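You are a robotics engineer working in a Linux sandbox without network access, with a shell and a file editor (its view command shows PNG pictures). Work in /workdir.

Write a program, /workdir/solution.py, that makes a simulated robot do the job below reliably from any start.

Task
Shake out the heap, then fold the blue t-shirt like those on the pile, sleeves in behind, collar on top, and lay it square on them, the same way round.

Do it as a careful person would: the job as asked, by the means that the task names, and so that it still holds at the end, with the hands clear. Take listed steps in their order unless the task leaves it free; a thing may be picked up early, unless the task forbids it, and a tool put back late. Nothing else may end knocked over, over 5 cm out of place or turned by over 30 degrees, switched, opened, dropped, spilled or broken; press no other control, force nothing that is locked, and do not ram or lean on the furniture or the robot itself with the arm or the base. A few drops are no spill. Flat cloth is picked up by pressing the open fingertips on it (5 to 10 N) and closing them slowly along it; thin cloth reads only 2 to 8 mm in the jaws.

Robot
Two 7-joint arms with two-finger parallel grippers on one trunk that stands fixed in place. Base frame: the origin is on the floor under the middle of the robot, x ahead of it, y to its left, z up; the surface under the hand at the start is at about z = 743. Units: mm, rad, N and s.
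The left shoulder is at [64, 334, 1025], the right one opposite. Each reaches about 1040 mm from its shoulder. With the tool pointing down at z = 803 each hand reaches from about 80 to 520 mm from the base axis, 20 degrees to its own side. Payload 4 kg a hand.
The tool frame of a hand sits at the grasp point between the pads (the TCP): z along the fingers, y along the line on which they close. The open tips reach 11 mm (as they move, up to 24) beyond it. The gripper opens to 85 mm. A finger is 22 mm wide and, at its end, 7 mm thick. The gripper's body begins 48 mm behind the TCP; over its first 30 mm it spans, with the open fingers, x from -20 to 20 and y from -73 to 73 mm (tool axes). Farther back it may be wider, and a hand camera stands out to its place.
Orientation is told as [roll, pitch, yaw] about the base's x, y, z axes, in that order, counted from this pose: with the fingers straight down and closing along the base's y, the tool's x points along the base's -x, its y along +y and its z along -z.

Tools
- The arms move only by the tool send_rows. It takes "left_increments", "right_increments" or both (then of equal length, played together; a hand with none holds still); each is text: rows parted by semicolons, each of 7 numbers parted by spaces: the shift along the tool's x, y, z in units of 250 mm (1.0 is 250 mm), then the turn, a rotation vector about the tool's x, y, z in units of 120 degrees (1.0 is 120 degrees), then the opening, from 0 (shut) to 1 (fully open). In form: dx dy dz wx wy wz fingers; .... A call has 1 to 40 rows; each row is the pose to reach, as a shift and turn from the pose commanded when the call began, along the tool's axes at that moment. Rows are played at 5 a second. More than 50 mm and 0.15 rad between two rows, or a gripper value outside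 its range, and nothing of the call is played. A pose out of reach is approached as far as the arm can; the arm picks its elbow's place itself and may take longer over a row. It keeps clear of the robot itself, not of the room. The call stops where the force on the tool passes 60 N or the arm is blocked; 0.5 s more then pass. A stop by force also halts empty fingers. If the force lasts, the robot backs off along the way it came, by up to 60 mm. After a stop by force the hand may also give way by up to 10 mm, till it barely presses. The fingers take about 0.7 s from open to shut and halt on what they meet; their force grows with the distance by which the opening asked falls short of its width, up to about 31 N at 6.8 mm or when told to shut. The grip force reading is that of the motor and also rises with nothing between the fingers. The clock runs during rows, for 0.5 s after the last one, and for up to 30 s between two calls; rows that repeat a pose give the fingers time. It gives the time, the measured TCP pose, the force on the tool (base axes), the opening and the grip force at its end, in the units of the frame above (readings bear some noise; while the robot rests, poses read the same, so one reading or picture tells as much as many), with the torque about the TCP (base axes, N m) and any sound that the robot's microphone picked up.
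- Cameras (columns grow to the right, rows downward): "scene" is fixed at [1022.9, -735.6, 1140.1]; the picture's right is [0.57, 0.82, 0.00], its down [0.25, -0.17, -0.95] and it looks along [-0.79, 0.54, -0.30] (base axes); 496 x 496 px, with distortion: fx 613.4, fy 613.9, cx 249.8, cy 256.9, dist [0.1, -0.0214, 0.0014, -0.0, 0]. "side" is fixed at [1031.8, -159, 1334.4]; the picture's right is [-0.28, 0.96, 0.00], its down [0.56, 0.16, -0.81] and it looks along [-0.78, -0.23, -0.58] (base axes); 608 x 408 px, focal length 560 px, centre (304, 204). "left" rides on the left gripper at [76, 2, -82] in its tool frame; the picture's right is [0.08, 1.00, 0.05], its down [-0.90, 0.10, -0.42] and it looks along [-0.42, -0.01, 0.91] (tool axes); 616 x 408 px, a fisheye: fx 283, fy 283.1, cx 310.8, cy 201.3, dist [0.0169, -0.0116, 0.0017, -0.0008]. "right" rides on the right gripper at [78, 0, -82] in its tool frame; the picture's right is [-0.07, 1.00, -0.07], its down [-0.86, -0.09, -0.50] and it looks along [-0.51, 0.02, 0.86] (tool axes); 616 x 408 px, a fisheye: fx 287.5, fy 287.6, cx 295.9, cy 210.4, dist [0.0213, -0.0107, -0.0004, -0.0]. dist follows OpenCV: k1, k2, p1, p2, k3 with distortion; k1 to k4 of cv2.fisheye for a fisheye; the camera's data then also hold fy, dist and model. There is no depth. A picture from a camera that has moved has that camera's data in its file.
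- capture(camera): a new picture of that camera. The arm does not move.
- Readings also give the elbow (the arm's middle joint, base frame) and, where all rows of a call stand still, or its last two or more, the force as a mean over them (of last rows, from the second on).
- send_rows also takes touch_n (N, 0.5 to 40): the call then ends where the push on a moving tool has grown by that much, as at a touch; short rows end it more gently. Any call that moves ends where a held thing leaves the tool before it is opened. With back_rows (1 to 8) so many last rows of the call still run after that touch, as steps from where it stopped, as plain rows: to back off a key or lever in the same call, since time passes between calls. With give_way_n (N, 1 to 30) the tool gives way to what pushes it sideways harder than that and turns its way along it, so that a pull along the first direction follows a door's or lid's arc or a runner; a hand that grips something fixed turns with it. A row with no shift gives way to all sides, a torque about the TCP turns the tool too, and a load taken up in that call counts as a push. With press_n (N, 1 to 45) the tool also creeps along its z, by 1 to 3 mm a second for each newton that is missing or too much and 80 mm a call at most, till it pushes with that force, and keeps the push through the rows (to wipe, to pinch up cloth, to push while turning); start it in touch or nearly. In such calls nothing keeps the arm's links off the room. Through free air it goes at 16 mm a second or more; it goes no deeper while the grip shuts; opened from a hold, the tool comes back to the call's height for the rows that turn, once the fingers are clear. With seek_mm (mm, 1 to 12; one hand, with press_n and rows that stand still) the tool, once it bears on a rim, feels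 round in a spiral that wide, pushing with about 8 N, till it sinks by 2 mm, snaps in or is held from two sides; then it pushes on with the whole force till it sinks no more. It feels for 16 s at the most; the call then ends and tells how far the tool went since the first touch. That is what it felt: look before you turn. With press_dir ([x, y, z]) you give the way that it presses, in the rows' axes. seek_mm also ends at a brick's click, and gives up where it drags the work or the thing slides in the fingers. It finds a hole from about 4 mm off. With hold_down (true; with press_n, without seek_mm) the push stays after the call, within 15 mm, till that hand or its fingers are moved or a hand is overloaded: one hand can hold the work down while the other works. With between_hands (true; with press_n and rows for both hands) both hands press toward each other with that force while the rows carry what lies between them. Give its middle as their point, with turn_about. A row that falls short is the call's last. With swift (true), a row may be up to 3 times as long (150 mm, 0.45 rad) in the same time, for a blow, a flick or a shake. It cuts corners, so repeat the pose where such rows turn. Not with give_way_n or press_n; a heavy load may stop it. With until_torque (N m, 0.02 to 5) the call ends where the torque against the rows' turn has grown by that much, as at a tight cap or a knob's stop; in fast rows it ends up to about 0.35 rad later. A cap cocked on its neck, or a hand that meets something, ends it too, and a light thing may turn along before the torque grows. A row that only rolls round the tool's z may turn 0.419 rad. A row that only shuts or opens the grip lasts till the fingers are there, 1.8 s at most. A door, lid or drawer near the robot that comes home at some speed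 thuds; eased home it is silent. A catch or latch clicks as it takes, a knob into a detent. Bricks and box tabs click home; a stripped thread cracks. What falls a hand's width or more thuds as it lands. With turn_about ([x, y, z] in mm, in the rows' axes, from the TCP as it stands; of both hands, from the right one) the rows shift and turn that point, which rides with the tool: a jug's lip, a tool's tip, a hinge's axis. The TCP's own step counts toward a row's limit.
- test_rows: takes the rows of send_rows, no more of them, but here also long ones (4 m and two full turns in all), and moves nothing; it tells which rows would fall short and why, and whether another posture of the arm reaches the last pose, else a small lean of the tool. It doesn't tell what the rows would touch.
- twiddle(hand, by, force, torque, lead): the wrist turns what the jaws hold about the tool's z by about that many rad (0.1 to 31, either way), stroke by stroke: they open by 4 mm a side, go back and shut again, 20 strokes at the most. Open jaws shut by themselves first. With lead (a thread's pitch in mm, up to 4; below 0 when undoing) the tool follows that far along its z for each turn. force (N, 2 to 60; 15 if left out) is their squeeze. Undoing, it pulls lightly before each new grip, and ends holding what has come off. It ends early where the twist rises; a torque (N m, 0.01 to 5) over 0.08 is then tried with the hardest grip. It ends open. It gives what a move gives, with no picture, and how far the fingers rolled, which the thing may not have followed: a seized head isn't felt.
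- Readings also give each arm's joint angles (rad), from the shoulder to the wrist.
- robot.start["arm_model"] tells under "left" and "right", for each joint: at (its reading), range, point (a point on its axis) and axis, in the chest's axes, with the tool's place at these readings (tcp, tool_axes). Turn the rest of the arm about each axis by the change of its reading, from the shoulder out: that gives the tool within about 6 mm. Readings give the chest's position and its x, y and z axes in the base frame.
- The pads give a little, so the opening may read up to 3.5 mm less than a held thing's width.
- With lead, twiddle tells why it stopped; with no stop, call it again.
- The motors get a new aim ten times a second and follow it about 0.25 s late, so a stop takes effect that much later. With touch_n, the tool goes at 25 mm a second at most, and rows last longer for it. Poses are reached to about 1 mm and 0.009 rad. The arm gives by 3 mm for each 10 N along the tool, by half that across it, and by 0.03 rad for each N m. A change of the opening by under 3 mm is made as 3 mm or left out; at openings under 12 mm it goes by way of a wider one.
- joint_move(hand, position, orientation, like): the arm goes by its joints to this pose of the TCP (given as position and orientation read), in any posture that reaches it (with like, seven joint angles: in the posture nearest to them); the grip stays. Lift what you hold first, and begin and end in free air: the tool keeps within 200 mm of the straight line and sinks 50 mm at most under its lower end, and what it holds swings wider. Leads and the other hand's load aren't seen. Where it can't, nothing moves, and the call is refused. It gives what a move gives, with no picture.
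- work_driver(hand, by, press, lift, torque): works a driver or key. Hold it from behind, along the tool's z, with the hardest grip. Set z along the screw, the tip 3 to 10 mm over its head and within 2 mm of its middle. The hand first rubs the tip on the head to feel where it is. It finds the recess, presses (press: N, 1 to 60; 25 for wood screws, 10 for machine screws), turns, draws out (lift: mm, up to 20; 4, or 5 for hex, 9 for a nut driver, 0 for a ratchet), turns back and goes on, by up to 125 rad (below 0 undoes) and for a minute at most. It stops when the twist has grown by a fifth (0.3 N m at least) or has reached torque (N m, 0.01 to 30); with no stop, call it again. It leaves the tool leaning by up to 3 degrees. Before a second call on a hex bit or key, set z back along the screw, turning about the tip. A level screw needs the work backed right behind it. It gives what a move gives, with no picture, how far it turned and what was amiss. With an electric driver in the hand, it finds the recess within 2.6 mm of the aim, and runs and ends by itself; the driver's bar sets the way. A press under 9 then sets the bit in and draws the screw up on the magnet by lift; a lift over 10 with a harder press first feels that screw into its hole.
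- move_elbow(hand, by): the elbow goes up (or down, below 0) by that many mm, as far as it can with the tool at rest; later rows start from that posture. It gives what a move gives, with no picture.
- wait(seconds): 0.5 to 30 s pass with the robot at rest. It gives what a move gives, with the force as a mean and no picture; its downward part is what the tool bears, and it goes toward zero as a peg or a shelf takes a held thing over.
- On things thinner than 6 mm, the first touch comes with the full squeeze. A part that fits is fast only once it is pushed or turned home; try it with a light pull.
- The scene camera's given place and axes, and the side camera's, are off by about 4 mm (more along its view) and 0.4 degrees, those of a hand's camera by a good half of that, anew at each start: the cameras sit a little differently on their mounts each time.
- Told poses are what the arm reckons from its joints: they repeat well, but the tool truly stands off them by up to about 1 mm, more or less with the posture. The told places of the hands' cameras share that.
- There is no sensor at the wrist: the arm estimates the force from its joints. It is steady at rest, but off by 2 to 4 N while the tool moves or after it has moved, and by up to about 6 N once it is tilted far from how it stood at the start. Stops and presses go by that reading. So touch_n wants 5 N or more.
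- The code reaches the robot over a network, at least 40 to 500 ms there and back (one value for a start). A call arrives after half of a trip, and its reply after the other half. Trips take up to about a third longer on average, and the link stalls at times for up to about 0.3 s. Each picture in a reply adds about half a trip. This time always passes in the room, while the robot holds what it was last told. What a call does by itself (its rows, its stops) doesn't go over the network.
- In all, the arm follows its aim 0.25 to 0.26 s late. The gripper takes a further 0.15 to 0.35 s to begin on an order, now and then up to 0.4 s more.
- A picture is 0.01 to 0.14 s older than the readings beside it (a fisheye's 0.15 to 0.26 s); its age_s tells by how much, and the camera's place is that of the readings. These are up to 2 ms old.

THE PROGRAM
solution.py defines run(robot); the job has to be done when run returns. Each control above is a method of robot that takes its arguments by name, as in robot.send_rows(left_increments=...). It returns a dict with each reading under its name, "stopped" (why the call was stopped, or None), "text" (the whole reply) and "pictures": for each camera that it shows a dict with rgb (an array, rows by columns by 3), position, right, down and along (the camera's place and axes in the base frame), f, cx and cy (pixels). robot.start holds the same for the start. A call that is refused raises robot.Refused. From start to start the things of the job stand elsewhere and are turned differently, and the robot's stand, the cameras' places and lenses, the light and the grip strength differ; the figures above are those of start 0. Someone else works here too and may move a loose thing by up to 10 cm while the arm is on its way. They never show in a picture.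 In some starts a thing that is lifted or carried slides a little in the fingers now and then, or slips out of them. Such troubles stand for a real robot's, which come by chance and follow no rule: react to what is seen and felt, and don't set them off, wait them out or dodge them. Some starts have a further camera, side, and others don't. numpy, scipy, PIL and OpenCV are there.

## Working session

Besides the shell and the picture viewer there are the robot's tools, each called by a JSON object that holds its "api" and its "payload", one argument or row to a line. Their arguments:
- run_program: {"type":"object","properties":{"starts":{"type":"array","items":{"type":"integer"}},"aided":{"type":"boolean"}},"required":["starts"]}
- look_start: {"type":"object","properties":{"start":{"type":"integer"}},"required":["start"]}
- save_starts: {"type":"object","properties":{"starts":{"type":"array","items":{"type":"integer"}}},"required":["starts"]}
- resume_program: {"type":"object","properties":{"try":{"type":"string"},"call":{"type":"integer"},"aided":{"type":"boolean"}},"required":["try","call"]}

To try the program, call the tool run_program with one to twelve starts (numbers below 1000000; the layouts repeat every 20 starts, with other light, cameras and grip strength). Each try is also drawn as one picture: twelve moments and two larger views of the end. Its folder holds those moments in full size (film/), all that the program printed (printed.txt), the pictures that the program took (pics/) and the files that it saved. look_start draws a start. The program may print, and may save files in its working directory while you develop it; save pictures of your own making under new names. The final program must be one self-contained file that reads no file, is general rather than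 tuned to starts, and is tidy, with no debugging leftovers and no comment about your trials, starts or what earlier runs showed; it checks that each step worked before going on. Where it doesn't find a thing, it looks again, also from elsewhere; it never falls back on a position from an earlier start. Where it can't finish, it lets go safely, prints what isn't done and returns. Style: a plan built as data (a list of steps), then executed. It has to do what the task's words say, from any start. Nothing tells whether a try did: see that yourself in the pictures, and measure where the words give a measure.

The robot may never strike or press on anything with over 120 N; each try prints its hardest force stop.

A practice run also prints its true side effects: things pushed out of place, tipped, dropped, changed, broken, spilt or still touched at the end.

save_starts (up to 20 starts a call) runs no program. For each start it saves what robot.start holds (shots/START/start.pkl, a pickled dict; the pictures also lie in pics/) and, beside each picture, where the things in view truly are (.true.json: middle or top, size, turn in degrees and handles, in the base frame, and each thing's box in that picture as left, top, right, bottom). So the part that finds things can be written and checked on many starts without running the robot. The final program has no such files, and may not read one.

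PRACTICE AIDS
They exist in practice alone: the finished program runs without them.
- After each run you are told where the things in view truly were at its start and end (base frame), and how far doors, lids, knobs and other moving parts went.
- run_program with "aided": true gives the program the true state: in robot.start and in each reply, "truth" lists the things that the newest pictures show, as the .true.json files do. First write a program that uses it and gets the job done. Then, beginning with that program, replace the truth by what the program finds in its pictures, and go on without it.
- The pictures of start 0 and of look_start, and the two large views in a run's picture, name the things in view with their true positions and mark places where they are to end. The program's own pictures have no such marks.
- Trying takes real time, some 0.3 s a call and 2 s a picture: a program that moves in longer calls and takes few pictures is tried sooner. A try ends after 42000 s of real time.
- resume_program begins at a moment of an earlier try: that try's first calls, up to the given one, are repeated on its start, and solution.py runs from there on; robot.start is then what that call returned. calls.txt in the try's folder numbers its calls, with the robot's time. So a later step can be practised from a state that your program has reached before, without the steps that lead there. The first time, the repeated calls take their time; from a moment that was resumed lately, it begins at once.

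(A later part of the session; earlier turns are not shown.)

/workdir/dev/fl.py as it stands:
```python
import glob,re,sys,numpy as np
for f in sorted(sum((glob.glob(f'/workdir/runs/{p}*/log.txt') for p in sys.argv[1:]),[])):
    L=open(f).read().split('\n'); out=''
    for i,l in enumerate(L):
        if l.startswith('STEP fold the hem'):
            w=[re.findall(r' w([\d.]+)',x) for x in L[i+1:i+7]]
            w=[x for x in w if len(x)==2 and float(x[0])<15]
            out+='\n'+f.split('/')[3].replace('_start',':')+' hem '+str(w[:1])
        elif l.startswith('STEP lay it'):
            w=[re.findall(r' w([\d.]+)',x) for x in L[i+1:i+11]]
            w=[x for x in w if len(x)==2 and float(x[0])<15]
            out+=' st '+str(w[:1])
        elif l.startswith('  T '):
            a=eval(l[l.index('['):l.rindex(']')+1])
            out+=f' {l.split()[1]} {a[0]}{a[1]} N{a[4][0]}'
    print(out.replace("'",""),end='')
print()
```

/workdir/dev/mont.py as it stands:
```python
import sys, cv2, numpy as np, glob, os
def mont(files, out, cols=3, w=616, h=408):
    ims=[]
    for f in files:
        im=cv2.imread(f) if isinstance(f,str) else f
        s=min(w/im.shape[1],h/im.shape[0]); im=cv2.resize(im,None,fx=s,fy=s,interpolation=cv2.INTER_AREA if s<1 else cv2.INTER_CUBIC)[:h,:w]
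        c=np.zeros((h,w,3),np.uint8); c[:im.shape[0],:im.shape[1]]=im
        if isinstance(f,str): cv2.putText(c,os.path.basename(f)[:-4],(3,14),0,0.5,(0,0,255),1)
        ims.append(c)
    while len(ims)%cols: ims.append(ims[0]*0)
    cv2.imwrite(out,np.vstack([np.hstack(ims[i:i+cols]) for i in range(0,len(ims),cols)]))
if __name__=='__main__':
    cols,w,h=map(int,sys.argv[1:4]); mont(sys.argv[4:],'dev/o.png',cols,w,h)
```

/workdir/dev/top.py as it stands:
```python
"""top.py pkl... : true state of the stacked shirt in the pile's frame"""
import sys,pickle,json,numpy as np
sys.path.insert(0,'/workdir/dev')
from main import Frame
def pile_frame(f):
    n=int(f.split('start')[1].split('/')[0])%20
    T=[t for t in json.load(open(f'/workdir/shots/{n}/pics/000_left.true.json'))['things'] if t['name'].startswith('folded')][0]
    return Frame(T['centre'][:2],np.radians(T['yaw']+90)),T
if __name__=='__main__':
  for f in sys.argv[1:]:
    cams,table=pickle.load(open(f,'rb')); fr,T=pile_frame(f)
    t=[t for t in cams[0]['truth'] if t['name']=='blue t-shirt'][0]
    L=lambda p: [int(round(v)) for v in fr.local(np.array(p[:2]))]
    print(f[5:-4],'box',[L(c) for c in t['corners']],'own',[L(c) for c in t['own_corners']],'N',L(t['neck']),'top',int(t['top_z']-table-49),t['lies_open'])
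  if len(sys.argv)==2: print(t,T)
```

```bash
cd /workdir; sed -n 800,1200p dev/main.py
```

```text
        note('width', pair.width, far)  # DEV
        arms.move(station(far, 435), station(200, 178), station(45, 24), station(0, 10))
        arms.release(station(0, 10, 36), station(-8, 40, 36), station(-8, 85, 36))
        self.expected = track.place(-pair.width / 2, 200)
        return track.origin, track.place(-pair.width, 0)

    def stroke(self, start, end):
        """Draws the right fingertips just above two flat layers, to turn back cloth that lies folded on them."""
        arms = self.arms
        way = unit(end - start)
        first, last = (self.grasp_pose('right', spot, across(way), 20.0, slack=0.5) for spot in (start, end))
        last = arms.reach('right', last.tips, first.turn, max(first.lean, last.lean, key=np.linalg.norm), first.gap)
        first, last = ({'right': pose.shifted(UP * SKIM)} for pose in (first, last))
        arms.move(raised(first, 70), raised(first, 20), rest=1)
        arms.move(first, first, last, last, raised(last, 70), step=20)

    def take_corner(self):
        """Pinches, with the right hand, the corner of the shirt that stands out farthest."""
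        shirt = self.shirt
        for corner in sorted(shirt.corners(), key=lambda c: -distance(c, shirt.centre)):
            if self.table_edge.local(corner)[1] > 15:
                try:
                    pose = self.grasp_pose('right', *shirt.corner_grip(corner))
                except Setback:
                    continue
                return self.arms.pinch({'right': pose})
        inner = shirt.points[np.argmin(distance(shirt.points, shirt.centre))]
        return self.arms.pinch({'right': self.grasp_pose('right', inner, (0, 1), 60.0)})

    def take_off_pile(self):
        spot = self.pile.box.origin
        height = self.feel(spot, self.seat + 60, self.table - 5)
        self.arms.pinch({'right': self.arms.reach('right', at(spot, height), gap=50.0)})

    def put_down(self):
        """Lays down whatever is still held and lifts the hands clear."""
        arms = self.arms
        arms.gripping = ()
        held = [hand for hand in HANDS if arms.holds(hand)]
        for hand in HANDS:
            if hand not in held[-1:]:
                arms.let_go(hand)
                aside = arms.shoulder[hand][:2] + ((400, -40) if hand == 'left' else (350, -450))
                arms.move({hand: arms.reach(hand, at(aside, self.table + 300), gap=OPEN)})
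        if 'right' in held:
            arms.gripping = ('right',)
            self.trail()
        elif held:
            track = self.room_for(hanging_outline(HOLDS[1]), 380)
            arms.move(*({'left': arms.reach('left', at(track.place(-20, v), self.table + height))} for v, height in ((330, 480), (60, 30))))
            arms.let_go('left')

    # Choosing how to spread the shirt.

    def lies_ready(self, fit, tries):
        """Whether the shirt is flat on its front with the collar near; after a few tries, drooping sleeves will do."""
        shirt = self.shirt
        up = unit(fit.matrix[1])
        body = Frame(np.array([0, 200, 1]) @ fit.matrix, angle(up))
        aside, ahead = body.local(fit.collar.origin)
        self.body = Frame(body.place(aside / 2, ahead - NECK[1]), body.direction)
        hem, waist, sleeve = np.minimum(*(shirt.half_widths(self.body, side, (30, 200, SLEEVE_GRIP)) for side in (1, -1)))
        note('fit', self.count, fit.misfit, shirt.openness, shirt.face_up, np.degrees(angle(-up)), aside, hem, waist, sleeve)  # DEV
        slack = np.clip(tries - 1, 0, 2)
        return (fit.misfit < 5.0 + 0.3 * slack and abs(aside) < 10 + 2 * slack and sleeve > (150 if slack else 175)
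                and min(hem, waist) > 135 and shirt.openness > 0.89 and not shirt.face_up and abs(wrap(angle(-up) - FACING)) < 0.25)

    def candidate_grips(self, fit, history):
        """Pairs of grips, the most promising first, each with its hold if the pattern is recognised."""
        shirt = self.shirt
        holds = [hold for hold, _ in history]
        for hold in HOLDS:
            uses = len(list(takewhile(lambda used: used == hold, holds[::-1]))) if hold == BY_SHOULDERS else holds.count(hold)
            if fit.misfit < hold.misfit * 0.84 ** uses and shirt.openness > 0.63:
                try:
                    yield [shirt.pattern_grip(fit, point) for point in hold[:2]], hold
                except Setback:
                    continue
        if holds.count(None) > 4:
            return
        corners = [c for c in shirt.corners() if self.table_edge.local(c)[1] > 10]
        pairs = list(permutations(corners, 2))
        if not history:
            pairs = sorted((p for p in pairs if distance(*p) > 280), key=lambda p: -distance(*p))
        else:
            last = history[-1][1]
            hem_wide = [200 < distance(*places) < 310 for _, places in history]
            if hem_wide[-1] and not any(hem_wide[-2:-1]):
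                pairs.sort(key=lambda p: distance(p, last).sum())
            else:
                pairs = [p for p in pairs if distance(p, last).max() > 90]
                if holds.count(None) == 3:
                    pairs.sort(key=lambda p: -(p[0] + p[1]) @ heading(FACING))
                else:
                    pairs.sort(key=lambda p: distance(p[0], last[0]))
                    pairs.sort(key=lambda p: 2 * distance(p, last[0]).min() + abs(distance(*p) - 290)
                               + 100 * abs(wrap(angle(p[1] - p[0]) - FACING, np.pi)))
        for pair in pairs[:10]:
            yield [shirt.corner_grip(corner) for corner in pair], None

    # Folding.

    def fold_over(self, start, end, outward, height=16):
        """Lays what the right hand holds over in an arc from start to end."""
        arms = self.arms
        held = arms.pose['right']
        radius = distance(start, end) / 2
        swing = -1.7 * wrap(held.turn + np.pi / 2 - angle(outward), np.pi)
        way = []
        for t in np.linspace(0, 1, max(5, int(radius / 16)) + 1):
            spot = start + (end - start) * (1 - np.cos(np.pi * t)) / 2
            z = self.table + 0.5 * radius * np.sin(np.pi * t) + 12 + t * (height - 12)
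            way.append({'right': arms.reach('right', at(spot, z), held.turn + swing * t, held.lean + outward * 0.5 * t)})
        arms.move(*way)
        opened = arms.pose['right']._replace(gap=40.0)
        arms.release({'right': opened}, {'right': opened.shifted(at(outward * -20, 70))})

    def fold_sleeve(self, side, v, line, height):
        """Lays what lies beyond the fold line at v onto the back."""
        body = self.body
        outward = body.left * side
        edge = self.shirt.edge_point(body.place(side * self.shirt.half_widths(body, side, [v])[0], v), outward)
        spot, over = edge - outward * 23, side * body.local(edge)[0] - line
        note('sleeve', v, over)  # DEV
        self.arms.pinch({'right': self.grasp_pose('right', spot, unit(outward - body.ahead * 0.25), 30.0, slack=0.5)})
        self.fold_over(spot, spot + body.ahead * 8 - outward * max(2 * over + 0.8 * height - 75, over + 12), outward, height)

    def fold_corner(self, side, corner, line, hem):
        """Lays a corner of the hem onto the back."""
        body = self.body
        outward = body.left * side
        spot, over = self.shirt.edge_point(corner + body.ahead * 20, outward), side * body.local(corner)[0] - line
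        inset = max(5, BOARD_RIM + 34 - self.pile.box.beyond(spot))
        note('corner', over, hem, inset)  # DEV
        self.arms.pinch({'right': self.grasp_pose('right', spot - outward * inset, outward, 34.0, slack=0.5)})
        self.fold_over(spot - outward * (inset + 13), body.place(side * (max(line - over - 19, -2) + inset), hem + 27), outward)

    def widen_flap(self, side, line, hem):
        """Gathers a corner that has come over with the sleeve, without the cloth beneath, and draws it farther in."""
        body = self.body
        outward = body.left * side
        edge = self.shirt.edge_point(body.place(side * line, hem + 27), outward)
        gap = min(HEM[0] + 25 - side * body.local(edge)[0], 80)
        note('widen', gap)  # DEV
        pose = self.grasp_pose('right', edge - outward * (gap / 2 - 5), outward, gap, slack=0.3)
        self.arms.pinch({'right': pose.shifted(UP * SKIM)}, toward=outward)
        self.fold_over(edge, body.place(side * (2 * line - HEM[0] + 14), hem + 21), outward)

    def narrow_pair(self, spots, closing, gap):
        """Poses for both hands close together, the left one leaning away from the right."""
        return {hand: self.grasp_pose(hand, spot, closing, gap, slack=0.2, splay=splay)
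                for hand, spot, splay in zip(HANDS, spots, (SPLAY, 0.0))}

    # The steps of the plan.

    def look_around(self):
        pictures = []
        for spot in SEARCH_SPOTS:
            pictures.append(self.look(spot))
            view = len(pictures) > 2 and find_folded(pictures[-1], self.table + 40)
            rough = view and self.view_pile(view[0].origin, self.table + 40)
            self.pile = rough and self.view_pile(rough.box.origin, rough.top)
            if self.pile:
                break
        else:
            raise Setback('no pile of folded shirts was found')
        self.keep('all', pictures + self.last_views)  # DEV
        colour, steep = mosaic([picture.flatten(self.table) for picture in pictures])
        cloth = is_blue(colour) & WORK_AREA
        self.table_edge = find_table_edge(colour, steep) or Frame((MAP_X[cloth].min() - 40, 0), 0.0)
        bare = (ndimage.distance_transform_edt(~cloth & (steep > 0.7)) * CELL > 100) & (self.table_edge.local(MAP)[1] > 80)
        if not bare.any():
            raise Setback('there is no free place on the table')
        spots = MAP[bare]
        self.table = self.feel(spots[np.argmin(distance(spots, SEARCH_SPOTS[1]))], NOMINAL_TABLE + 30, NOMINAL_TABLE - 40)
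        self.seat = self.feel(self.pile.box.origin, self.pile.top + 35, self.pile.top - 20)
        self.overhang()  # DEV
        note('table', self.table, self.seat, self.table_edge.origin, self.table_edge.direction)  # DEV

    def shake_out(self):
        bare = self.check_pile()
        try:
            self.survey(height=12)
            self.take_corner()
        except Setback:
            if bare or self.arms.gripping:
                raise
            self.take_off_pile()
        self.trail()

    def spread(self):
        history, turned_over = [], False
        for _ in range(16):
            if time.time() - T0 > 3900: raise Setback('time')  # DEV
            self.check_pile()
            fit = self.survey().fit()
            # Turning the shirt over rolls its collar, which one more laying puts right.
            if self.lies_ready(fit, [hold for hold, _ in history].count(BY_SHOULDERS)) and not turned_over:
                return
            if turned_over and fit.misfit > 6.5:
                track = Frame(np.mean(history[-1][1], axis=0), FACING)
                self.stroke(track.place(0, 70), track.place(0, -55))
                fit = self.survey().fit()
                note('stroked', self.count, fit.misfit)  # DEV
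            for grips, hold in self.candidate_grips(fit, history):
                try:
                    poses = self.pair_poses(*grips)
                except Setback:
                    continue
                note('HOLD', hold and HOLDS.index(hold), len(history))  # DEV
                history.append((hold, self.lay_out(poses, hold)))
                turned_over = self.shirt.face_up and hold and hold[:2] == BY_SHOULDERS[:2]
                break
            else:
                note('HOLD trail')  # DEV
                self.take_corner()
                self.trail()
                history, turned_over = [], False
        raise Setback('the shirt does not come to lie flat')

    def fold_side(self, side, height):
        line = self.pile.box.width / 2 - 1
        stations = np.arange(196, 400, 20)
        tapered = False
        for _ in range(8):
            body = self.body
            u, v = body.local(self.shirt.points)
            corner = np.argmax(np.where(v < 185, side * u - 0.3 * v, -np.inf))
            hem = body.local(self.shirt.edge_point(body.place(0, 10), -body.ahead))[1]
            over = self.shirt.half_widths(body, side, stations) - line
            other_side = self.shirt.half_widths(body, -side, stations - 40)
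            note('side', side, self.shirt.half_widths(body, side, np.arange(30, 391, 40)))  # DEV
            if over.min() < -22:
                break
            try:
                if over[stations == SLEEVE_GRIP] > 50:
                    self.fold_sleeve(side, SLEEVE_GRIP, line, height)
                elif 0 < side * u[corner] - line < 42 and not tapered:
                    tapered = True
                    self.widen_flap(side, line - TAPER, hem)
                elif side * u[corner] - line > 20:
                    self.fold_corner(side, self.shirt.points[corner], line - TAPER, hem)
                    tapered = True
                elif over.max() > 30:
                    self.fold_sleeve(side, min(stations[over.argmax()], 370), line, height + 5)
                else:
                    return
            except Slip:
                note('SLIP')  # DEV
                self.arms.let_go('right')
            dragged = np.median(other_side - self.survey().half_widths(body, -side, stations - 40))
            self.body = Frame(body.place(side * dragged, 0), body.direction)
            note('dragged', dragged)  # DEV
        raise Setback('a side is not folded straight')

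    def fold_hem(self):
        arms, body, shirt = self.arms, self.body, self.shirt
        left, right = (shirt.half_widths(body, side, (20, 50, 300, 375)) for side in (1, -1))
        lower, upper = ((left - right) / 2).reshape(2, 2).mean(1)
        neck = Frame(np.mean([shirt.edge_point(body.place(upper + u, 405), body.ahead) for u in (-25, 25)], axis=0), angle(-body.ahead))
        spots = [shirt.edge_point(body.place(lower - u, 10), neck.ahead) - neck.ahead * 23 for u in NARROW]
        arms.pinch(self.narrow_pair(spots, neck.ahead, 32.0))
        pair = Pair(arms, SPLAY)
        start, end = pair.centre, neck.place(np.mean(NARROW), 53)

        def station(share, height, gap=0.0):
            return pair.at(start + (end - start) * share, self.table + height,
                           pair.facing + wrap(neck.direction - pair.facing) * share, gap)
        arms.move(station(0.045, 40), station(0.12, 80), station(0.24, 115), station(0.4, 130), station(0.6, 112),
                  station(0.82, 72), station(1, 38), step=36)
        arms.release(station(1, 38, 36), station(1.04, 100, 36))
        self.expected = neck.place(0, 105)

    def inspect(self):
        shirt, others = self.survey(height=14), self.pile.box
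        packet = self.packet = Box(shirt.outline, angle(-self.body.ahead))
        note('packet', packet.origin, np.degrees(wrap(packet.direction - self.body.direction, np.pi)), packet.width, packet.length, area(shirt.mask) / packet.width / packet.length); self.stage('hem', packet)  # DEV
        if packet.width < 215: return  # DEV
        if abs(packet.width - others.width - 7) > 17 or abs(packet.length - others.length - 6) > 15:
            raise Setback('the folded shirt is not the size of the others')
        if area(shirt.mask) < 0.8 * packet.width * packet.length:
            raise Setback('the folded shirt is not square')

    def stack(self):
        arms, packet = self.arms, self.packet
        if not self.check_pile():
            raise Setback('the top of the pile is not bare')
        ends = [self.shirt.edge_point(packet.place(u, packet.length / 2), packet.ahead) for u in (50, -50)]
        fold = Frame(np.mean(ends, axis=0), facing_of(*ends))
        left, right = (side * (self.shirt.half_widths(fold, side, [-30])[0] - 21) for side in (1, -1))
        # The leaning left hand gathers more cloth, so it starts nearer to the fold.
        spots = fold.place(max(left, NARROW[0]), -14), fold.place(min(right, NARROW[1]), -17)
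        note('grips', left, right, np.degrees(fold.direction - packet.direction))  # DEV
        arms.pinch(self.narrow_pair(spots, fold.ahead, 48.0), toward=-fold.ahead)
        # Leaning a little more, it keeps the flap on its side shut.
        pair, box = Pair(arms, min(np.linalg.norm(arms.pose['left'].lean) + 0.2, 0.95)), self.pile.box
        track = Frame(box.place((pair.centre - packet.origin) @ fold.left, 37 - box.length / 2), box.direction)

        def station(v, height, gap=0.0):
            return pair.at(track.place(0, v), self.seat + height, track.direction, gap)
        # Hanging by its fold, the shirt turns its front away; drawn in over the pile's far edge, it lies down smooth.
        arms.move(*(pair.at(pair.centre - fold.ahead * back, self.table + height, pair.facing)
                    for back, height in ((25, 70), (130, 175), (140, 275))), station(226, 230), station(226, 167), step=33, rest=1)
        self.stage('above', box)  # DEV
        arms.move(station(181, 156), station(21, 34), station(0, 16), step=22)
        self.stage('laid', box)  # DEV
        arms.release(station(0, 16, 30), rest=2)
        self.stackings += 1
        arms.move(station(-43, 16, 30), station(-43, 120, 30), step=25)

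    def verify(self):
        box = self.pile.box
        seen = self.view_pile(box.origin, self.seat + 22)
        self.keep('top', self.last_views); self.snap('scene')  # DEV
        if not seen or seen.top < self.pile.top + 12:
            raise Setback('the shirt does not lie folded on the pile')
        note('motif', np.array(box.local(seen.motif)), np.array(box.local(seen.box.origin)), np.degrees(wrap(seen.box.direction - box.direction, np.pi / 2)), box.beyond(seen.box.points).max())  # DEV
        leeway = min(2 * (self.stackings - 1), 6)
        aside, ahead = box.local(seen.motif)[0], (seen.motif - self.pile.motif) @ box.ahead
        if self.overhang() > 20 + leeway:
            raise Setback('the shirt sticks out over the pile')
        if abs(aside) > 15 + leeway or not -10 < ahead < 40 or abs(wrap(seen.box.direction - box.direction, np.pi / 2)) > 0.12:
            raise Setback('the shirt does not lie square on the pile')


def hanging_outline(hold):
    """The outline that a shirt laid out from a hold will have, counted from the left hand's grip."""
    outline, inset = resample(PATTERN, 15), 0
    if hold.left[1] != SHOULDER[1]:
        outline[:, 0], inset = np.clip(outline[:, 0], -185, 185), 15
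    u, v = Frame(hold.left, facing_of(np.array(hold.left), hold.right)).local(outline)
    return np.column_stack([u + inset, v * np.sign(v.mean()) - 22])


# What is to be done, by which action with which arguments, to which step a setback leads back,
# and until what time on the robot's clock, in s, going back is worth it.
Step = namedtuple('Step', 'what action arguments back_to until', defaults=[3600])
PLAN = [
    Step('find the pile and the table', Job.look_around, (), 0, 300),
    Step('shake out the heap', Job.shake_out, (), 1),
    Step('spread the shirt on its front', Job.spread, (), 2),
    Step('fold in the first sleeve', Job.fold_side, (-1, 17), 2),
    Step('fold in the second sleeve', Job.fold_side, (1, 25), 2),
    Step('fold the hem up to the collar', Job.fold_hem, (), 1),
    Step('see that it is folded like the others', Job.inspect, (), 1),
    Step('lay it on the pile, collar on top', Job.stack, (), 1),
    Step('see that it lies square and flat', Job.verify, (), 1, 2400),
]
MOST_SETBACKS = 40


def run(robot):
    job = Job(robot)
    index = setbacks = 0
    while index < len(PLAN):
        step = PLAN[index]
        note('STEP', step.what)  # DEV
        try:
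            step.action(job, *step.arguments)
            index += 1
        except (Setback, robot.Refused) as trouble:
            print(f'Could not {step.what}: {trouble}.')
            note('SETBACK', trouble); job.snap('scene', 'side')  # DEV
            for _ in range(3):
                try:
                    job.put_down()
                    break
                except (Setback, robot.Refused) as more:
                    print(f'While letting go: {more}.')
            setbacks += 1
            if time.time() - T0 > (3000 if step.back_to == 2 else 2300): setbacks = 99  # DEV
            if setbacks >= MOST_SETBACKS or job.arms.reading['clock'] > step.until:
                print('Not done: ' + '; '.join(rest.what for rest in PLAN[index:]) + '.')
                return
            index = step.back_to
    print('The shirt lies folded on the pile.')
```

{"api": "run_program", "payload": {
  "starts": [195,198,197,202,207,201,203,204,205,188,189,190],
  "aided": true
}}

```text
start 195: the program ran to its end; ended at 451 s after 212 calls; force stops 0; side effects: none; picture: runs/041_start195/film.png
truly, at the start (base frame, mm): blue t-shirt middle [615.0, -341.0, 765.0], its own corners (two of the hem, then the upper outer ends) [[669.0, -378.0, 739.0], [670.0, -286.0, 739.0], [650.0, -251.0, 738.0], [631.0, -433.0, 738.0]], the middle of its top edge [528.0, -288.0, 739.0], 20% lying open; folded blue t-shirt middle [488.0, 7.0, 776.0], turned -74.0 degrees; folded blue t-shirt middle [496.0, 17.0, 755.0], turned -76.0 degrees; pile board middle [491.0, 10.0, 741.0], turned -75.0 degrees
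truly, at the end (base frame, mm): blue t-shirt middle [485.0, 4.0, 801.0], its own corners (two of the hem, then the upper outer ends) [[549.0, 51.0, 797.0], [583.0, -37.0, 790.0], [518.0, 20.0, 802.0], [503.0, 55.0, 801.0]], the middle of its top edge [600.0, 33.0, 788.0], 30% lying open; folded blue t-shirt middle [488.0, 7.0, 776.0], turned -74.0 degrees; folded blue t-shirt middle [496.0, 17.0, 755.0], turned -76.0 degrees; pile board middle [491.0, 10.0, 741.0], turned -75.0 degrees
The shirt lies folded on the pile.

start 198: the program ran to its end; ended at 409 s after 215 calls; force stops 0; side effects: none; picture: runs/041_start198/film.png
truly, at the start (base frame, mm): blue t-shirt middle [573.0, -352.0, 768.0], its own corners (two of the hem, then the upper outer ends) [[617.0, -303.0, 742.0], [526.0, -290.0, 742.0], [489.0, -305.0, 741.0], [666.0, -349.0, 741.0]], the middle of its top edge [510.0, -431.0, 742.0], 20% lying open; folded blue t-shirt middle [488.0, -42.0, 779.0], turned -72.0 degrees; folded blue t-shirt middle [495.0, -33.0, 758.0], turned -73.0 degrees; pile board middle [491.0, -38.0, 744.0], turned -72.0 degrees
truly, at the end (base frame, mm): blue t-shirt middle [472.0, -42.0, 803.0], its own corners (two of the hem, then the upper outer ends) [[544.0, 41.0, 791.0], [559.0, -27.0, 802.0], [503.0, -10.0, 802.0], [493.0, -43.0, 809.0]], the middle of its top edge [577.0, -19.0, 791.0], 28% lying open; folded blue t-shirt middle [488.0, -42.0, 779.0], turned -72.0 degrees; folded blue t-shirt middle [495.0, -33.0, 758.0], turned -73.0 degrees; pile board middle [491.0, -38.0, 744.0], turned -72.0 degrees
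The shirt lies folded on the pile.

start 197: the program ran to its end; ended at 514 s after 294 calls; force stops 0; side effects: none; picture: runs/041_start197/film.png
truly, at the start (base frame, mm): blue t-shirt middle [591.0, -354.0, 761.0], its own corners (two of the hem, then the upper outer ends) [[526.0, -363.0, 735.0], [588.0, -431.0, 735.0], [627.0, -444.0, 735.0], [518.0, -297.0, 735.0]], the middle of its top edge [691.0, -333.0, 735.0], 20% lying open; folded blue t-shirt middle [509.0, -52.0, 773.0], turned -94.0 degrees; folded blue t-shirt middle [517.0, -56.0, 751.0], turned -96.0 degrees; pile board middle [513.0, -50.0, 737.0], turned -95.0 degrees
truly, at the end (base frame, mm): blue t-shirt middle [500.0, -45.0, 799.0], its own corners (two of the hem, then the upper outer ends) [[573.0, -28.0, 794.0], [591.0, -107.0, 790.0], [539.0, -23.0, 795.0], [494.0, -37.0, 820.0]], the middle of its top edge [613.0, -60.0, 785.0], 27% lying open; folded blue t-shirt middle [509.0, -52.0, 773.0], turned -94.0 degrees; folded blue t-shirt middle [517.0, -56.0, 751.0], turned -96.0 degrees; pile board middle [513.0, -50.0, 737.0], turned -95.0 degrees
The shirt lies folded on the pile.

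start 202: the program ran to its end; ended at 544 s after 317 calls; force stops 0; side effects: none; picture: runs/041_start202/film.png
truly, at the start (base frame, mm): blue t-shirt middle [566.0, -388.0, 761.0], its own corners (two of the hem, then the upper outer ends) [[555.0, -453.0, 735.0], [638.0, -415.0, 735.0], [662.0, -382.0, 734.0], [489.0, -441.0, 734.0]], the middle of its top edge [577.0, -287.0, 735.0], 20% lying open; folded blue t-shirt middle [555.0, -16.0, 773.0], turned -78.0 degrees; folded blue t-shirt middle [564.0, -6.0, 751.0], turned -80.0 degrees; pile board middle [558.0, -12.0, 737.0], turned -79.0 degrees
truly, at the end (base frame, mm): blue t-shirt middle [543.0, -17.0, 797.0], its own corners (two of the hem, then the upper outer ends) [[626.0, 60.0, 794.0], [632.0, -18.0, 796.0], [575.0, 36.0, 796.0], [565.0, -55.0, 807.0]], the middle of its top edge [651.0, 0.0, 785.0], 27% lying open; folded blue t-shirt middle [555.0, -16.0, 773.0], turned -78.0 degrees; folded blue t-shirt middle [564.0, -6.0, 751.0], turned -80.0 degrees; pile board middle [558.0, -12.0, 737.0], turned -79.0 degrees
Could not spread the shirt on its front: the shirt is not in the fingers.
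The shirt lies folded on the pile.

start 207: the program ran to its end; ended at 432 s after 252 calls; force stops 0; side effects: none; picture: runs/041_start207/film.png
truly, at the start (base frame, mm): blue t-shirt middle [618.0, -300.0, 765.0], its own corners (two of the hem, then the upper outer ends) [[662.0, -252.0, 739.0], [571.0, -238.0, 739.0], [534.0, -253.0, 738.0], [711.0, -297.0, 738.0]], the middle of its top edge [554.0, -379.0, 739.0], 20% lying open; folded blue t-shirt middle [574.0, 83.0, 776.0], turned -91.0 degrees; folded blue t-shirt middle [582.0, 79.0, 755.0], turned -92.0 degrees; pile board middle [578.0, 86.0, 741.0], turned -92.0 degrees
truly, at the end (base frame, mm): blue t-shirt middle [573.0, 98.0, 800.0], its own corners (two of the hem, then the upper outer ends) [[670.0, 170.0, 794.0], [658.0, 76.0, 795.0], [609.0, 112.0, 799.0], [604.0, 62.0, 805.0]], the middle of its top edge [681.0, 102.0, 788.0], 28% lying open; folded blue t-shirt middle [574.0, 83.0, 776.0], turned -91.0 degrees; folded blue t-shirt middle [582.0, 79.0, 755.0], turned -92.0 degrees; pile board middle [578.0, 86.0, 741.0], turned -92.0 degrees
Could not see that it lies square and flat: the shirt sticks out over the pile.
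Not done: see that it lies square and flat.

start 201: the program ran to its end; ended at 508 s after 248 calls; force stops 0; side effects: none; picture: runs/041_start201/film.png
truly, at the start (base frame, mm): blue t-shirt middle [537.0, -413.0, 763.0], its own corners (two of the hem, then the upper outer ends) [[505.0, -470.0, 737.0], [596.0, -462.0, 737.0], [629.0, -439.0, 736.0], [447.0, -437.0, 736.0]], the middle of its top edge [580.0, -321.0, 737.0], 20% lying open; folded blue t-shirt middle [578.0, -69.0, 774.0], turned -60.0 degrees; folded blue t-shirt middle [583.0, -67.0, 753.0], turned -62.0 degrees; pile board middle [580.0, -65.0, 739.0], turned -61.0 degrees
truly, at the end (base frame, mm): blue t-shirt middle [572.0, -76.0, 798.0], its own corners (two of the hem, then the upper outer ends) [[638.0, 40.0, 798.0], [675.0, -73.0, 798.0], [598.0, -41.0, 790.0], [581.0, -39.0, 798.0]], the middle of its top edge [664.0, -25.0, 788.0], 29% lying open
Could not see that it lies square and flat: it found no way there; nothing moved.
Not done: see that it lies square and flat.

start 203: the program ran to its end; ended at 654 s after 335 calls; force stops 0; side effects: none; picture: runs/041_start203/film.png
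truly, at the start (base frame, mm): blue t-shirt middle [595.0, -310.0, 775.0], its own corners (two of the hem, then the upper outer ends) [[620.0, -249.0, 749.0], [530.0, -268.0, 749.0], [500.0, -295.0, 749.0], [681.0, -275.0, 749.0]], the middle of its top edge [563.0, -406.0, 749.0], 20% lying open; folded blue t-shirt middle [594.0, -33.0, 787.0], turned -54.0 degrees; folded blue t-shirt middle [599.0, -31.0, 765.0], turned -55.0 degrees; pile board middle [596.0, -29.0, 751.0], turned -54.0 degrees
truly, at the end (base frame, mm): blue t-shirt middle [583.0, -34.0, 810.0], its own corners (two of the hem, then the upper outer ends) [[627.0, 103.0, 805.0], [663.0, 8.0, 813.0], [597.0, -29.0, 804.0], [603.0, -21.0, 813.0]], the middle of its top edge [659.0, 38.0, 803.0], 28% lying open; folded blue t-shirt middle [594.0, -33.0, 787.0], turned -54.0 degrees; folded blue t-shirt middle [599.0, -31.0, 765.0], turned -55.0 degrees; pile board middle [596.0, -29.0, 751.0], turned -54.0 degrees
The shirt lies folded on the pile.

start 204: the program ran to its end; ended at 420 s after 215 calls; force stops 0; side effects: none; picture: runs/041_start204/film.png
truly, at the start (base frame, mm): blue t-shirt middle [545.0, -377.0, 758.0], its own corners (two of the hem, then the upper outer ends) [[564.0, -315.0, 732.0], [476.0, -342.0, 732.0], [449.0, -372.0, 732.0], [628.0, -335.0, 732.0]], the middle of its top edge [522.0, -477.0, 732.0], 20% lying open; folded blue t-shirt middle [541.0, -91.0, 770.0], turned -94.0 degrees; folded blue t-shirt middle [549.0, -93.0, 749.0], turned -95.0 degrees; pile board middle [545.0, -89.0, 735.0], turned -95.0 degrees
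truly, at the end (base frame, mm): blue t-shirt middle [523.0, -94.0, 796.0], its own corners (two of the hem, then the upper outer ends) [[632.0, -68.0, 791.0], [627.0, -121.0, 793.0], [575.0, -54.0, 807.0], [519.0, -137.0, 795.0]], the middle of its top edge [627.0, -107.0, 793.0], 26% lying open; folded blue t-shirt middle [541.0, -91.0, 770.0], turned -94.0 degrees; folded blue t-shirt middle [549.0, -93.0, 749.0], turned -95.0 degrees; pile board middle [545.0, -89.0, 735.0], turned -95.0 degrees
The shirt lies folded on the pile.

start 205: the program ran to its end; ended at 610 s after 351 calls; force stops 0; side effects: none; picture: runs/041_start205/film.png
truly, at the start (base frame, mm): blue t-shirt middle [576.0, -355.0, 760.0], its own corners (two of the hem, then the upper outer ends) [[580.0, -289.0, 734.0], [501.0, -336.0, 734.0], [481.0, -371.0, 733.0], [647.0, -295.0, 733.0]], the middle of its top edge [576.0, -457.0, 734.0], 20% lying open; folded blue t-shirt middle [536.0, -59.0, 771.0], turned -62.0 degrees; folded blue t-shirt middle [542.0, -57.0, 750.0], turned -64.0 degrees; pile board middle [538.0, -54.0, 736.0], turned -63.0 degrees
truly, at the end (base frame, mm): blue t-shirt middle [538.0, -59.0, 796.0], its own corners (two of the hem, then the upper outer ends) [[600.0, 46.0, 788.0], [622.0, -50.0, 792.0], [588.0, -59.0, 791.0], [546.0, -56.0, 797.0]], the middle of its top edge [627.0, 6.0, 783.0], 28% lying open; folded blue t-shirt middle [536.0, -59.0, 771.0], turned -62.0 degrees; folded blue t-shirt middle [542.0, -57.0, 750.0], turned -64.0 degrees; pile board middle [538.0, -54.0, 736.0], turned -63.0 degrees
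The shirt lies folded on the pile.

start 188: the program ran to its end; ended at 483 s after 262 calls; force stops 0; side effects: none; picture: runs/041_start188/film.png
truly, at the start (base frame, mm): blue t-shirt middle [525.0, -437.0, 768.0], its own corners (two of the hem, then the upper outer ends) [[518.0, -502.0, 742.0], [599.0, -459.0, 742.0], [620.0, -425.0, 742.0], [451.0, -494.0, 742.0]], the middle of its top edge [529.0, -335.0, 742.0], 20% lying open; folded blue t-shirt middle [573.0, -104.0, 780.0], turned -76.0 degrees; folded blue t-shirt middle [581.0, -97.0, 759.0], turned -78.0 degrees; pile board middle [576.0, -100.0, 745.0], turned -77.0 degrees
truly, at the end (base frame, mm): blue t-shirt middle [583.0, -91.0, 804.0], its own corners (two of the hem, then the upper outer ends) [[653.0, 16.0, 782.0], [660.0, -133.0, 798.0], [629.0, -82.0, 805.0], [628.0, -52.0, 796.0]], the middle of its top edge [691.0, -101.0, 789.0], 29% lying open
Could not see that it lies square and flat: the shirt sticks out over the pile.
Not done: see that it lies square and flat.

start 189: the program ran to its end; ended at 566 s after 272 calls; force stops 0; side effects: none; picture: runs/041_start189/film.png
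truly, at the start (base frame, mm): blue t-shirt middle [550.0, -344.0, 771.0], its own corners (two of the hem, then the upper outer ends) [[501.0, -300.0, 745.0], [489.0, -391.0, 745.0], [504.0, -429.0, 744.0], [546.0, -251.0, 744.0]], the middle of its top edge [630.0, -407.0, 745.0], 20% lying open; folded blue t-shirt middle [576.0, -37.0, 782.0], turned -85.0 degrees; folded blue t-shirt middle [585.0, -33.0, 761.0], turned -87.0 degrees; pile board middle [579.0, -34.0, 747.0], turned -86.0 degrees
truly, at the end (base frame, mm): blue t-shirt middle [584.0, -35.0, 804.0], its own corners (two of the hem, then the upper outer ends) [[669.0, 99.0, 745.0], [654.0, -80.0, 806.0], [612.0, -65.0, 813.0], [631.0, 11.0, 801.0]], the middle of its top edge [693.0, -54.0, 793.0], 32% lying open; folded blue t-shirt middle [576.0, -37.0, 782.0], turned -85.0 degrees
Could not see that it lies square and flat: the shirt sticks out over the pile.
Not done: see that it lies square and flat.

start 190: the program ran to its end; ended at 462 s after 260 calls; force stops 0; side effects: none; picture: runs/041_start190/film.png
truly, at the start (base frame, mm): blue t-shirt middle [516.0, -454.0, 777.0], its own corners (two of the hem, then the upper outer ends) [[516.0, -519.0, 751.0], [592.0, -468.0, 751.0], [610.0, -431.0, 751.0], [449.0, -519.0, 751.0]], the middle of its top edge [509.0, -352.0, 751.0], 20% lying open; folded blue t-shirt middle [478.0, -99.0, 789.0], turned -97.0 degrees; folded blue t-shirt middle [485.0, -101.0, 767.0], turned -99.0 degrees; pile board middle [482.0, -97.0, 753.0], turned -98.0 degrees
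truly, at the end (base frame, mm): blue t-shirt middle [476.0, -94.0, 814.0], its own corners (two of the hem, then the upper outer ends) [[565.0, -76.0, 807.0], [538.0, -176.0, 804.0], [529.0, -89.0, 811.0], [470.0, -83.0, 827.0]], the middle of its top edge [589.0, -118.0, 800.0], 29% lying open; folded blue t-shirt middle [478.0, -99.0, 789.0], turned -97.0 degrees; folded blue t-shirt middle [485.0, -101.0, 767.0], turned -99.0 degrees; pile board middle [482.0, -97.0, 753.0], turned -98.0 degrees
The shirt lies folded on the pile.
```

```bash
cd /workdir; grep -E "^(overhang|motif|grips|packet|SETBACK)" runs/041*/log.txt; python3 dev/fl.py 041; python3 dev/tv.py 4 400 runs/041*/top*.pkl; tail -20 runs/041_start201/log.txt | cut -c1-400
```

```text
runs/041_start188/log.txt:overhang [1.1 5.5 1.4 2.7]
runs/041_start188/log.txt:packet [ 466.5 -538.9] 5.83 175.71 223.92 0.91
runs/041_start188/log.txt:grips 65.54 -66.67 -3.41
runs/041_start188/log.txt:motif [ 1.9 16.4] [8.2 9.1] -6.58 22.21
runs/041_start188/log.txt:overhang [22.4 24.  27.6  2. ]
runs/041_start188/log.txt:SETBACK the shirt sticks out over the pile
runs/041_start189/log.txt:overhang [3.  4.7 2.  2. ]
runs/041_start189/log.txt:packet [ 481.7 -484.9] 1.85 192.39 215.20 0.90
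runs/041_start189/log.txt:grips 76.66 -75.16 1.37
runs/041_start189/log.txt:motif [-4.6  4.1] [ 7.7 11. ] -7.43 20.85
runs/041_start189/log.txt:overhang [36.6 26.3 22.7  2.5]
runs/041_start189/log.txt:SETBACK the shirt sticks out over the pile
runs/041_start190/log.txt:overhang [1.1 4.6 0.1 0.3]
runs/041_start190/log.txt:packet [ 456.2 -511.7] 4.93 191.22 221.23 0.89
runs/041_start190/log.txt:grips 74.75 -73.00 -0.73
runs/041_start190/log.txt:motif [4.5 5.3] [-1.3  6.5] -1.18 6.24
runs/041_start190/log.txt:overhang [ 7.2 17.  11.4  0.5]
runs/041_start195/log.txt:overhang [2.2 4.3 2.5 1.6]
runs/041_start195/log.txt:packet [ 514.1 -403. ] -1.27 188.35 218.01 0.89
runs/041_start195/log.txt:grips 75.05 -72.29 2.15
runs/041_start195/log.txt:motif [-11.3  -1.1] [-5.   6.3] -0.24 10.43
runs/041_start195/log.txt:overhang [ 4.1 17.2 12.9  1. ]
runs/041_start197/log.txt:overhang [1.7 5.6 1.3 0.5]
runs/041_start197/log.txt:packet [ 504.9 -447. ] -3.51 177.72 218.66 0.94
runs/041_start197/log.txt:grips 66.89 -67.31 -0.87
runs/041_start197/log.txt:motif [ 4.5 -7.5] [1.1 2. ] 0.32 2.00
runs/041_start197/log.txt:overhang [ 5.9 11.5  3.3  3.6]
runs/041_start198/log.txt:overhang [1.1 5.7 2.3 1.3]
runs/041_start198/log.txt:packet [ 474.4 -471.1] 2.50 186.51 218.14 0.89
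runs/041_start198/log.txt:grips 71.63 -70.05 -1.77
runs/041_start198/log.txt:motif [  4.7 -13.2] [ 5. -7.] -3.70 10.74
runs/041_start198/log.txt:overhang [15.8  5.7 10.8  5.1]
runs/041_start201/log.txt:overhang [3.4 6.9 2.3 2.8]
runs/041_start201/log.txt:packet [ 478.7 -517. ] 3.57 191.66 211.72 0.90
runs/041_start201/log.txt:grips 75.40 -74.74 0.15
runs/041_start201/log.txt:SETBACK it found no way there; nothing moved
runs/041_start202/log.txt:overhang [1.7 6.7 3.  3. ]
runs/041_start202/log.txt:SETBACK the shirt is not in the fingers
runs/041_start202/log.txt:packet [ 490.6 -454.6] 3.95 175.61 219.88 0.92
runs/041_start202/log.txt:grips 66.23 -65.41 -0.99
runs/041_start202/log.txt:motif [  0.9 -10.8] [ 2.4 -5. ] -3.13 4.67
runs/041_start202/log.txt:overhang [3.8 8.4 1.6 9.6]
runs/041_start203/log.txt:overhang [1.7 6.4 2.  1.7]
runs/041_start203/log.txt:packet [ 497.9 -456.3] 5.22 189.30 210.17 0.90
runs/041_start203/log.txt:grips 73.13 -76.34 -2.88
runs/041_start203/log.txt:motif [  6.2 -18.7] [ 4.3 -0.5] -0.75 7.21
runs/041_start203/log.txt:overhang [11.5  7.5  2.4  3.7]
runs/041_start204/log.txt:overhang [3.2 6.4 2.3 1.6]
runs/041_start204/log.txt:packet [ 466.9 -529.5] 7.87 178.60 215.82 0.92
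runs/041_start204/log.txt:grips 67.92 -67.31 -0.34
runs/041_start204/log.txt:motif [-12.5 -24. ] [-8.8 -9.9] -0.79 9.41
runs/041_start204/log.txt:overhang [ 0.7  4.7 11.3 11.5]
runs/041_start205/log.txt:overhang [3.4 6.4 1.2 2.2]
runs/041_start205/log.txt:packet [ 498.4 -506. ] 0.05 177.50 213.81 0.94
runs/041_start205/log.txt:grips 68.42 -68.09 0.28
runs/041_start205/log.txt:motif [11.5 -0.7] [2.  6.2] 0.12 7.48
runs/041_start205/log.txt:overhang [ 9.2 16.2  6.3  1.4]
runs/041_start207/log.txt:overhang [-2.   0.6  2.   0. ]
runs/041_start207/log.txt:packet [ 541.9 -349.1] 5.04 182.09 227.81 0.90
runs/041_start207/log.txt:grips 68.55 -71.19 -5.29
runs/041_start207/log.txt:motif [11.2  1.6] [14.6  7.9] 0.00 24.00
runs/041_start207/log.txt:overhang [26.  15.9  3.8  2. ]
runs/041_start207/log.txt:SETBACK the shirt sticks out over the pile

041:188 hem [[6.5, 3.6]] hem [12, -80, -41][-15, -82, -38] N12 st [[4.4, 7.5]] above [97, 131, -19][-31, 148, 2] N0 laid [92, 100, -7][-49, 76, 12] N-7
041:189 hem [[4.9, 6.5]] hem [29, -114, -38][-16, -84, -40] N5 st [[5.3, 8.4]] above [112, 127, -25][-25, 141, 8] N-8 laid [123, 108, -43][-46, 77, 15] N-17
041:190 hem [[3.3, 1.9]] hem [5, -74, -41][-27, -81, -34] N-6 st [[6.7, 8.1]] above [27, 143, 1][-58, 132, 6] N-4 laid [34, 82, 13][-68, 69, 10] N-2
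041:195 hem [[4.8, 4.8]] hem [0, -88, -33][-3, -66, -4] N-11 st [[6.3, 6.9]] above [20, 127, 4][-51, 141, -15] N1 laid [27, 72, 12][-67, 82, 6] N0
041:197 hem [[6.9, 2.1]] hem [27, -77, -17][11, -80, -22] N-4 st [[6.9, 7.2]] above [19, 116, 10][-38, 144, -7] N-5 laid [30, 68, 15][-45, 90, 10] N8
041:198 hem [[2.2, 5.2]] hem [-8, -85, -28][-27, -77, -38] N-1 st [[7.0, 7.0]] above [46, 135, -8][-15, 140, 4] N-4 laid [57, 82, 5][-12, 75, 13] N0
041:201 hem [[3.9, 4.8]] hem [27, -104, -39][-16, -86, -41] N6 st [[8.5, 7.1]] above [55, 148, -18][-42, 149, -5] N2 laid [67, 107, 17][-45, 87, 20] N4
041:202 hem [[4.3, 3.5]] hem [22, -102, -37][8, -78, -40] N-5 st [[7.3, 8.1]] above [42, 146, -7][-17, 153, 8] N-7 laid [55, 89, 12][-18, 78, 13] N-3
041:203 hem [[7.5, 5.5]] hem [32, -107, -43][15, -86, -28] N17 st [[8.4, 8.1]] above [70, 124, -25][-10, 123, 0] N9 laid [89, 108, 10][-9, 83, 17] N16
041:204 hem [[6.5, 4.4]] hem [18, -106, -36][6, -90, -41] N-3 st [[8.4, 6.8]] above [26, 144, -11][-21, 142, -9] N-4 laid [31, 92, 14][-25, 89, 19] N-8
041:205 hem [[3.4, 2.7]] hem [9, -108, -42][-6, -83, -42] N10 st [[7.2, 6.8]] above [51, 142, -21][-26, 137, 4] N12 laid [59, 106, 8][-32, 78, 13] N14
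041:207 hem [[5.0, 4.0]] hem [25, -99, -39][7, -90, -39] N7 st [[4.3, 6.5]] above [55, 137, -17][-20, 135, 5] N-1 laid [83, 94, 7][-14, 84, 10] N19
  464 R3123 l[464, 293, 1035] e3 F0.5 w85.1 J0.5,1.3,0.2 r[540, -240, 1065] e1 F3.1 w85.1 J0.0,1.0,0.0 
pile [578.4 -71.7] 30.35 178.84 215.61 772.98 [  1.8 -20.3]
grips 75.40 -74.74 0.15
  469 R3127 l[520, -405, 801] e1 F-1.4 w48.3 J0.2,0.7,0.1 r[594, -536, 803] e1 F0.7 w46.7 J0.4,1.0,-0.4 
  elbows 0.17 0.20 None
  473 R3141 l[520, -405, 766] e1 F-1.7 w48.8 J0.2,0.7,0.1 r[594, -536, 768] e1 F0.6 w46.7 J0.2,0.9,-0.5 
  477 R3237 l[499, -417, 731] e12 F7.6 w8.5 J0.2,0.6,0.1 r[573, -548, 733] e10 F14.6 w7.1 J0.2,0.8,-0.5 
  485 R3455 l[674, 72, 947] e2 F-3.9 w8.1 J-0.3,0.6,1.4 r[750, -58, 947] e1 F1.0 w6.9 J0.1,1.4,-1.4 
  T above [[55, 148, -18], [-42, 149, -5], [14, 143, 49], [26, 149, 66], [2, 169, -16], [-75, 155, 167]] 197.80
  489 R3583 l[479, -43, 796] e2 F0.2 w8.1 J-1.1,-0.6,1.5 r[555, -172, 796] e1 F2.8 w6.9 J0.1,0.9,-1.2 
  T laid [[67, 107, 17], [-45, 87, 20], [17, 38, 9], [28, 25, 17], [4, 106, 6], [-75, -70, 16]] 47.80
  491 R3650 l[479, -43, 796] e2 F-1.5 w29.9 J-1.1,-0.6,1.5 r[555, -172, 796] e1 F0.3 w29.7 J0.1,0.9,-1.2 
  494 R3680 l[442, -64, 900] e2 F-1.8 w29.9 J-1.1,-0.4,1.6 r[518, -194, 900] e1 F1.0 w29.9 J0.1,1.0,-1.2 
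STEP see that it lies square and flat
  498 R3683 l[464, 293, 1035] e4 F-1.3 w85.1 J-1.4,-1.5,2.6 r[543, -90, 1065] e1 F1.8 w85.1 J-0.2,1.0,-0.1 
SETBACK it found no way there; nothing moved
  501 R3686 l[490, 353, 1135] e4 F1.6 w45.3 J-1.4,-1.8,2.8 
  502 R3687 l[464, 293, 1035] e4 F1.5 w85.1 J-1.4,-1.5,2.6 
  504 R3688 r[543, -90, 1165] e0 F2.4 w45.3 J-0.2,1.4,-0.0 
  508 R3690 r[409, -785, 1035] e1 F0.5 w85.1 J0.4,1.6,0.1 
```

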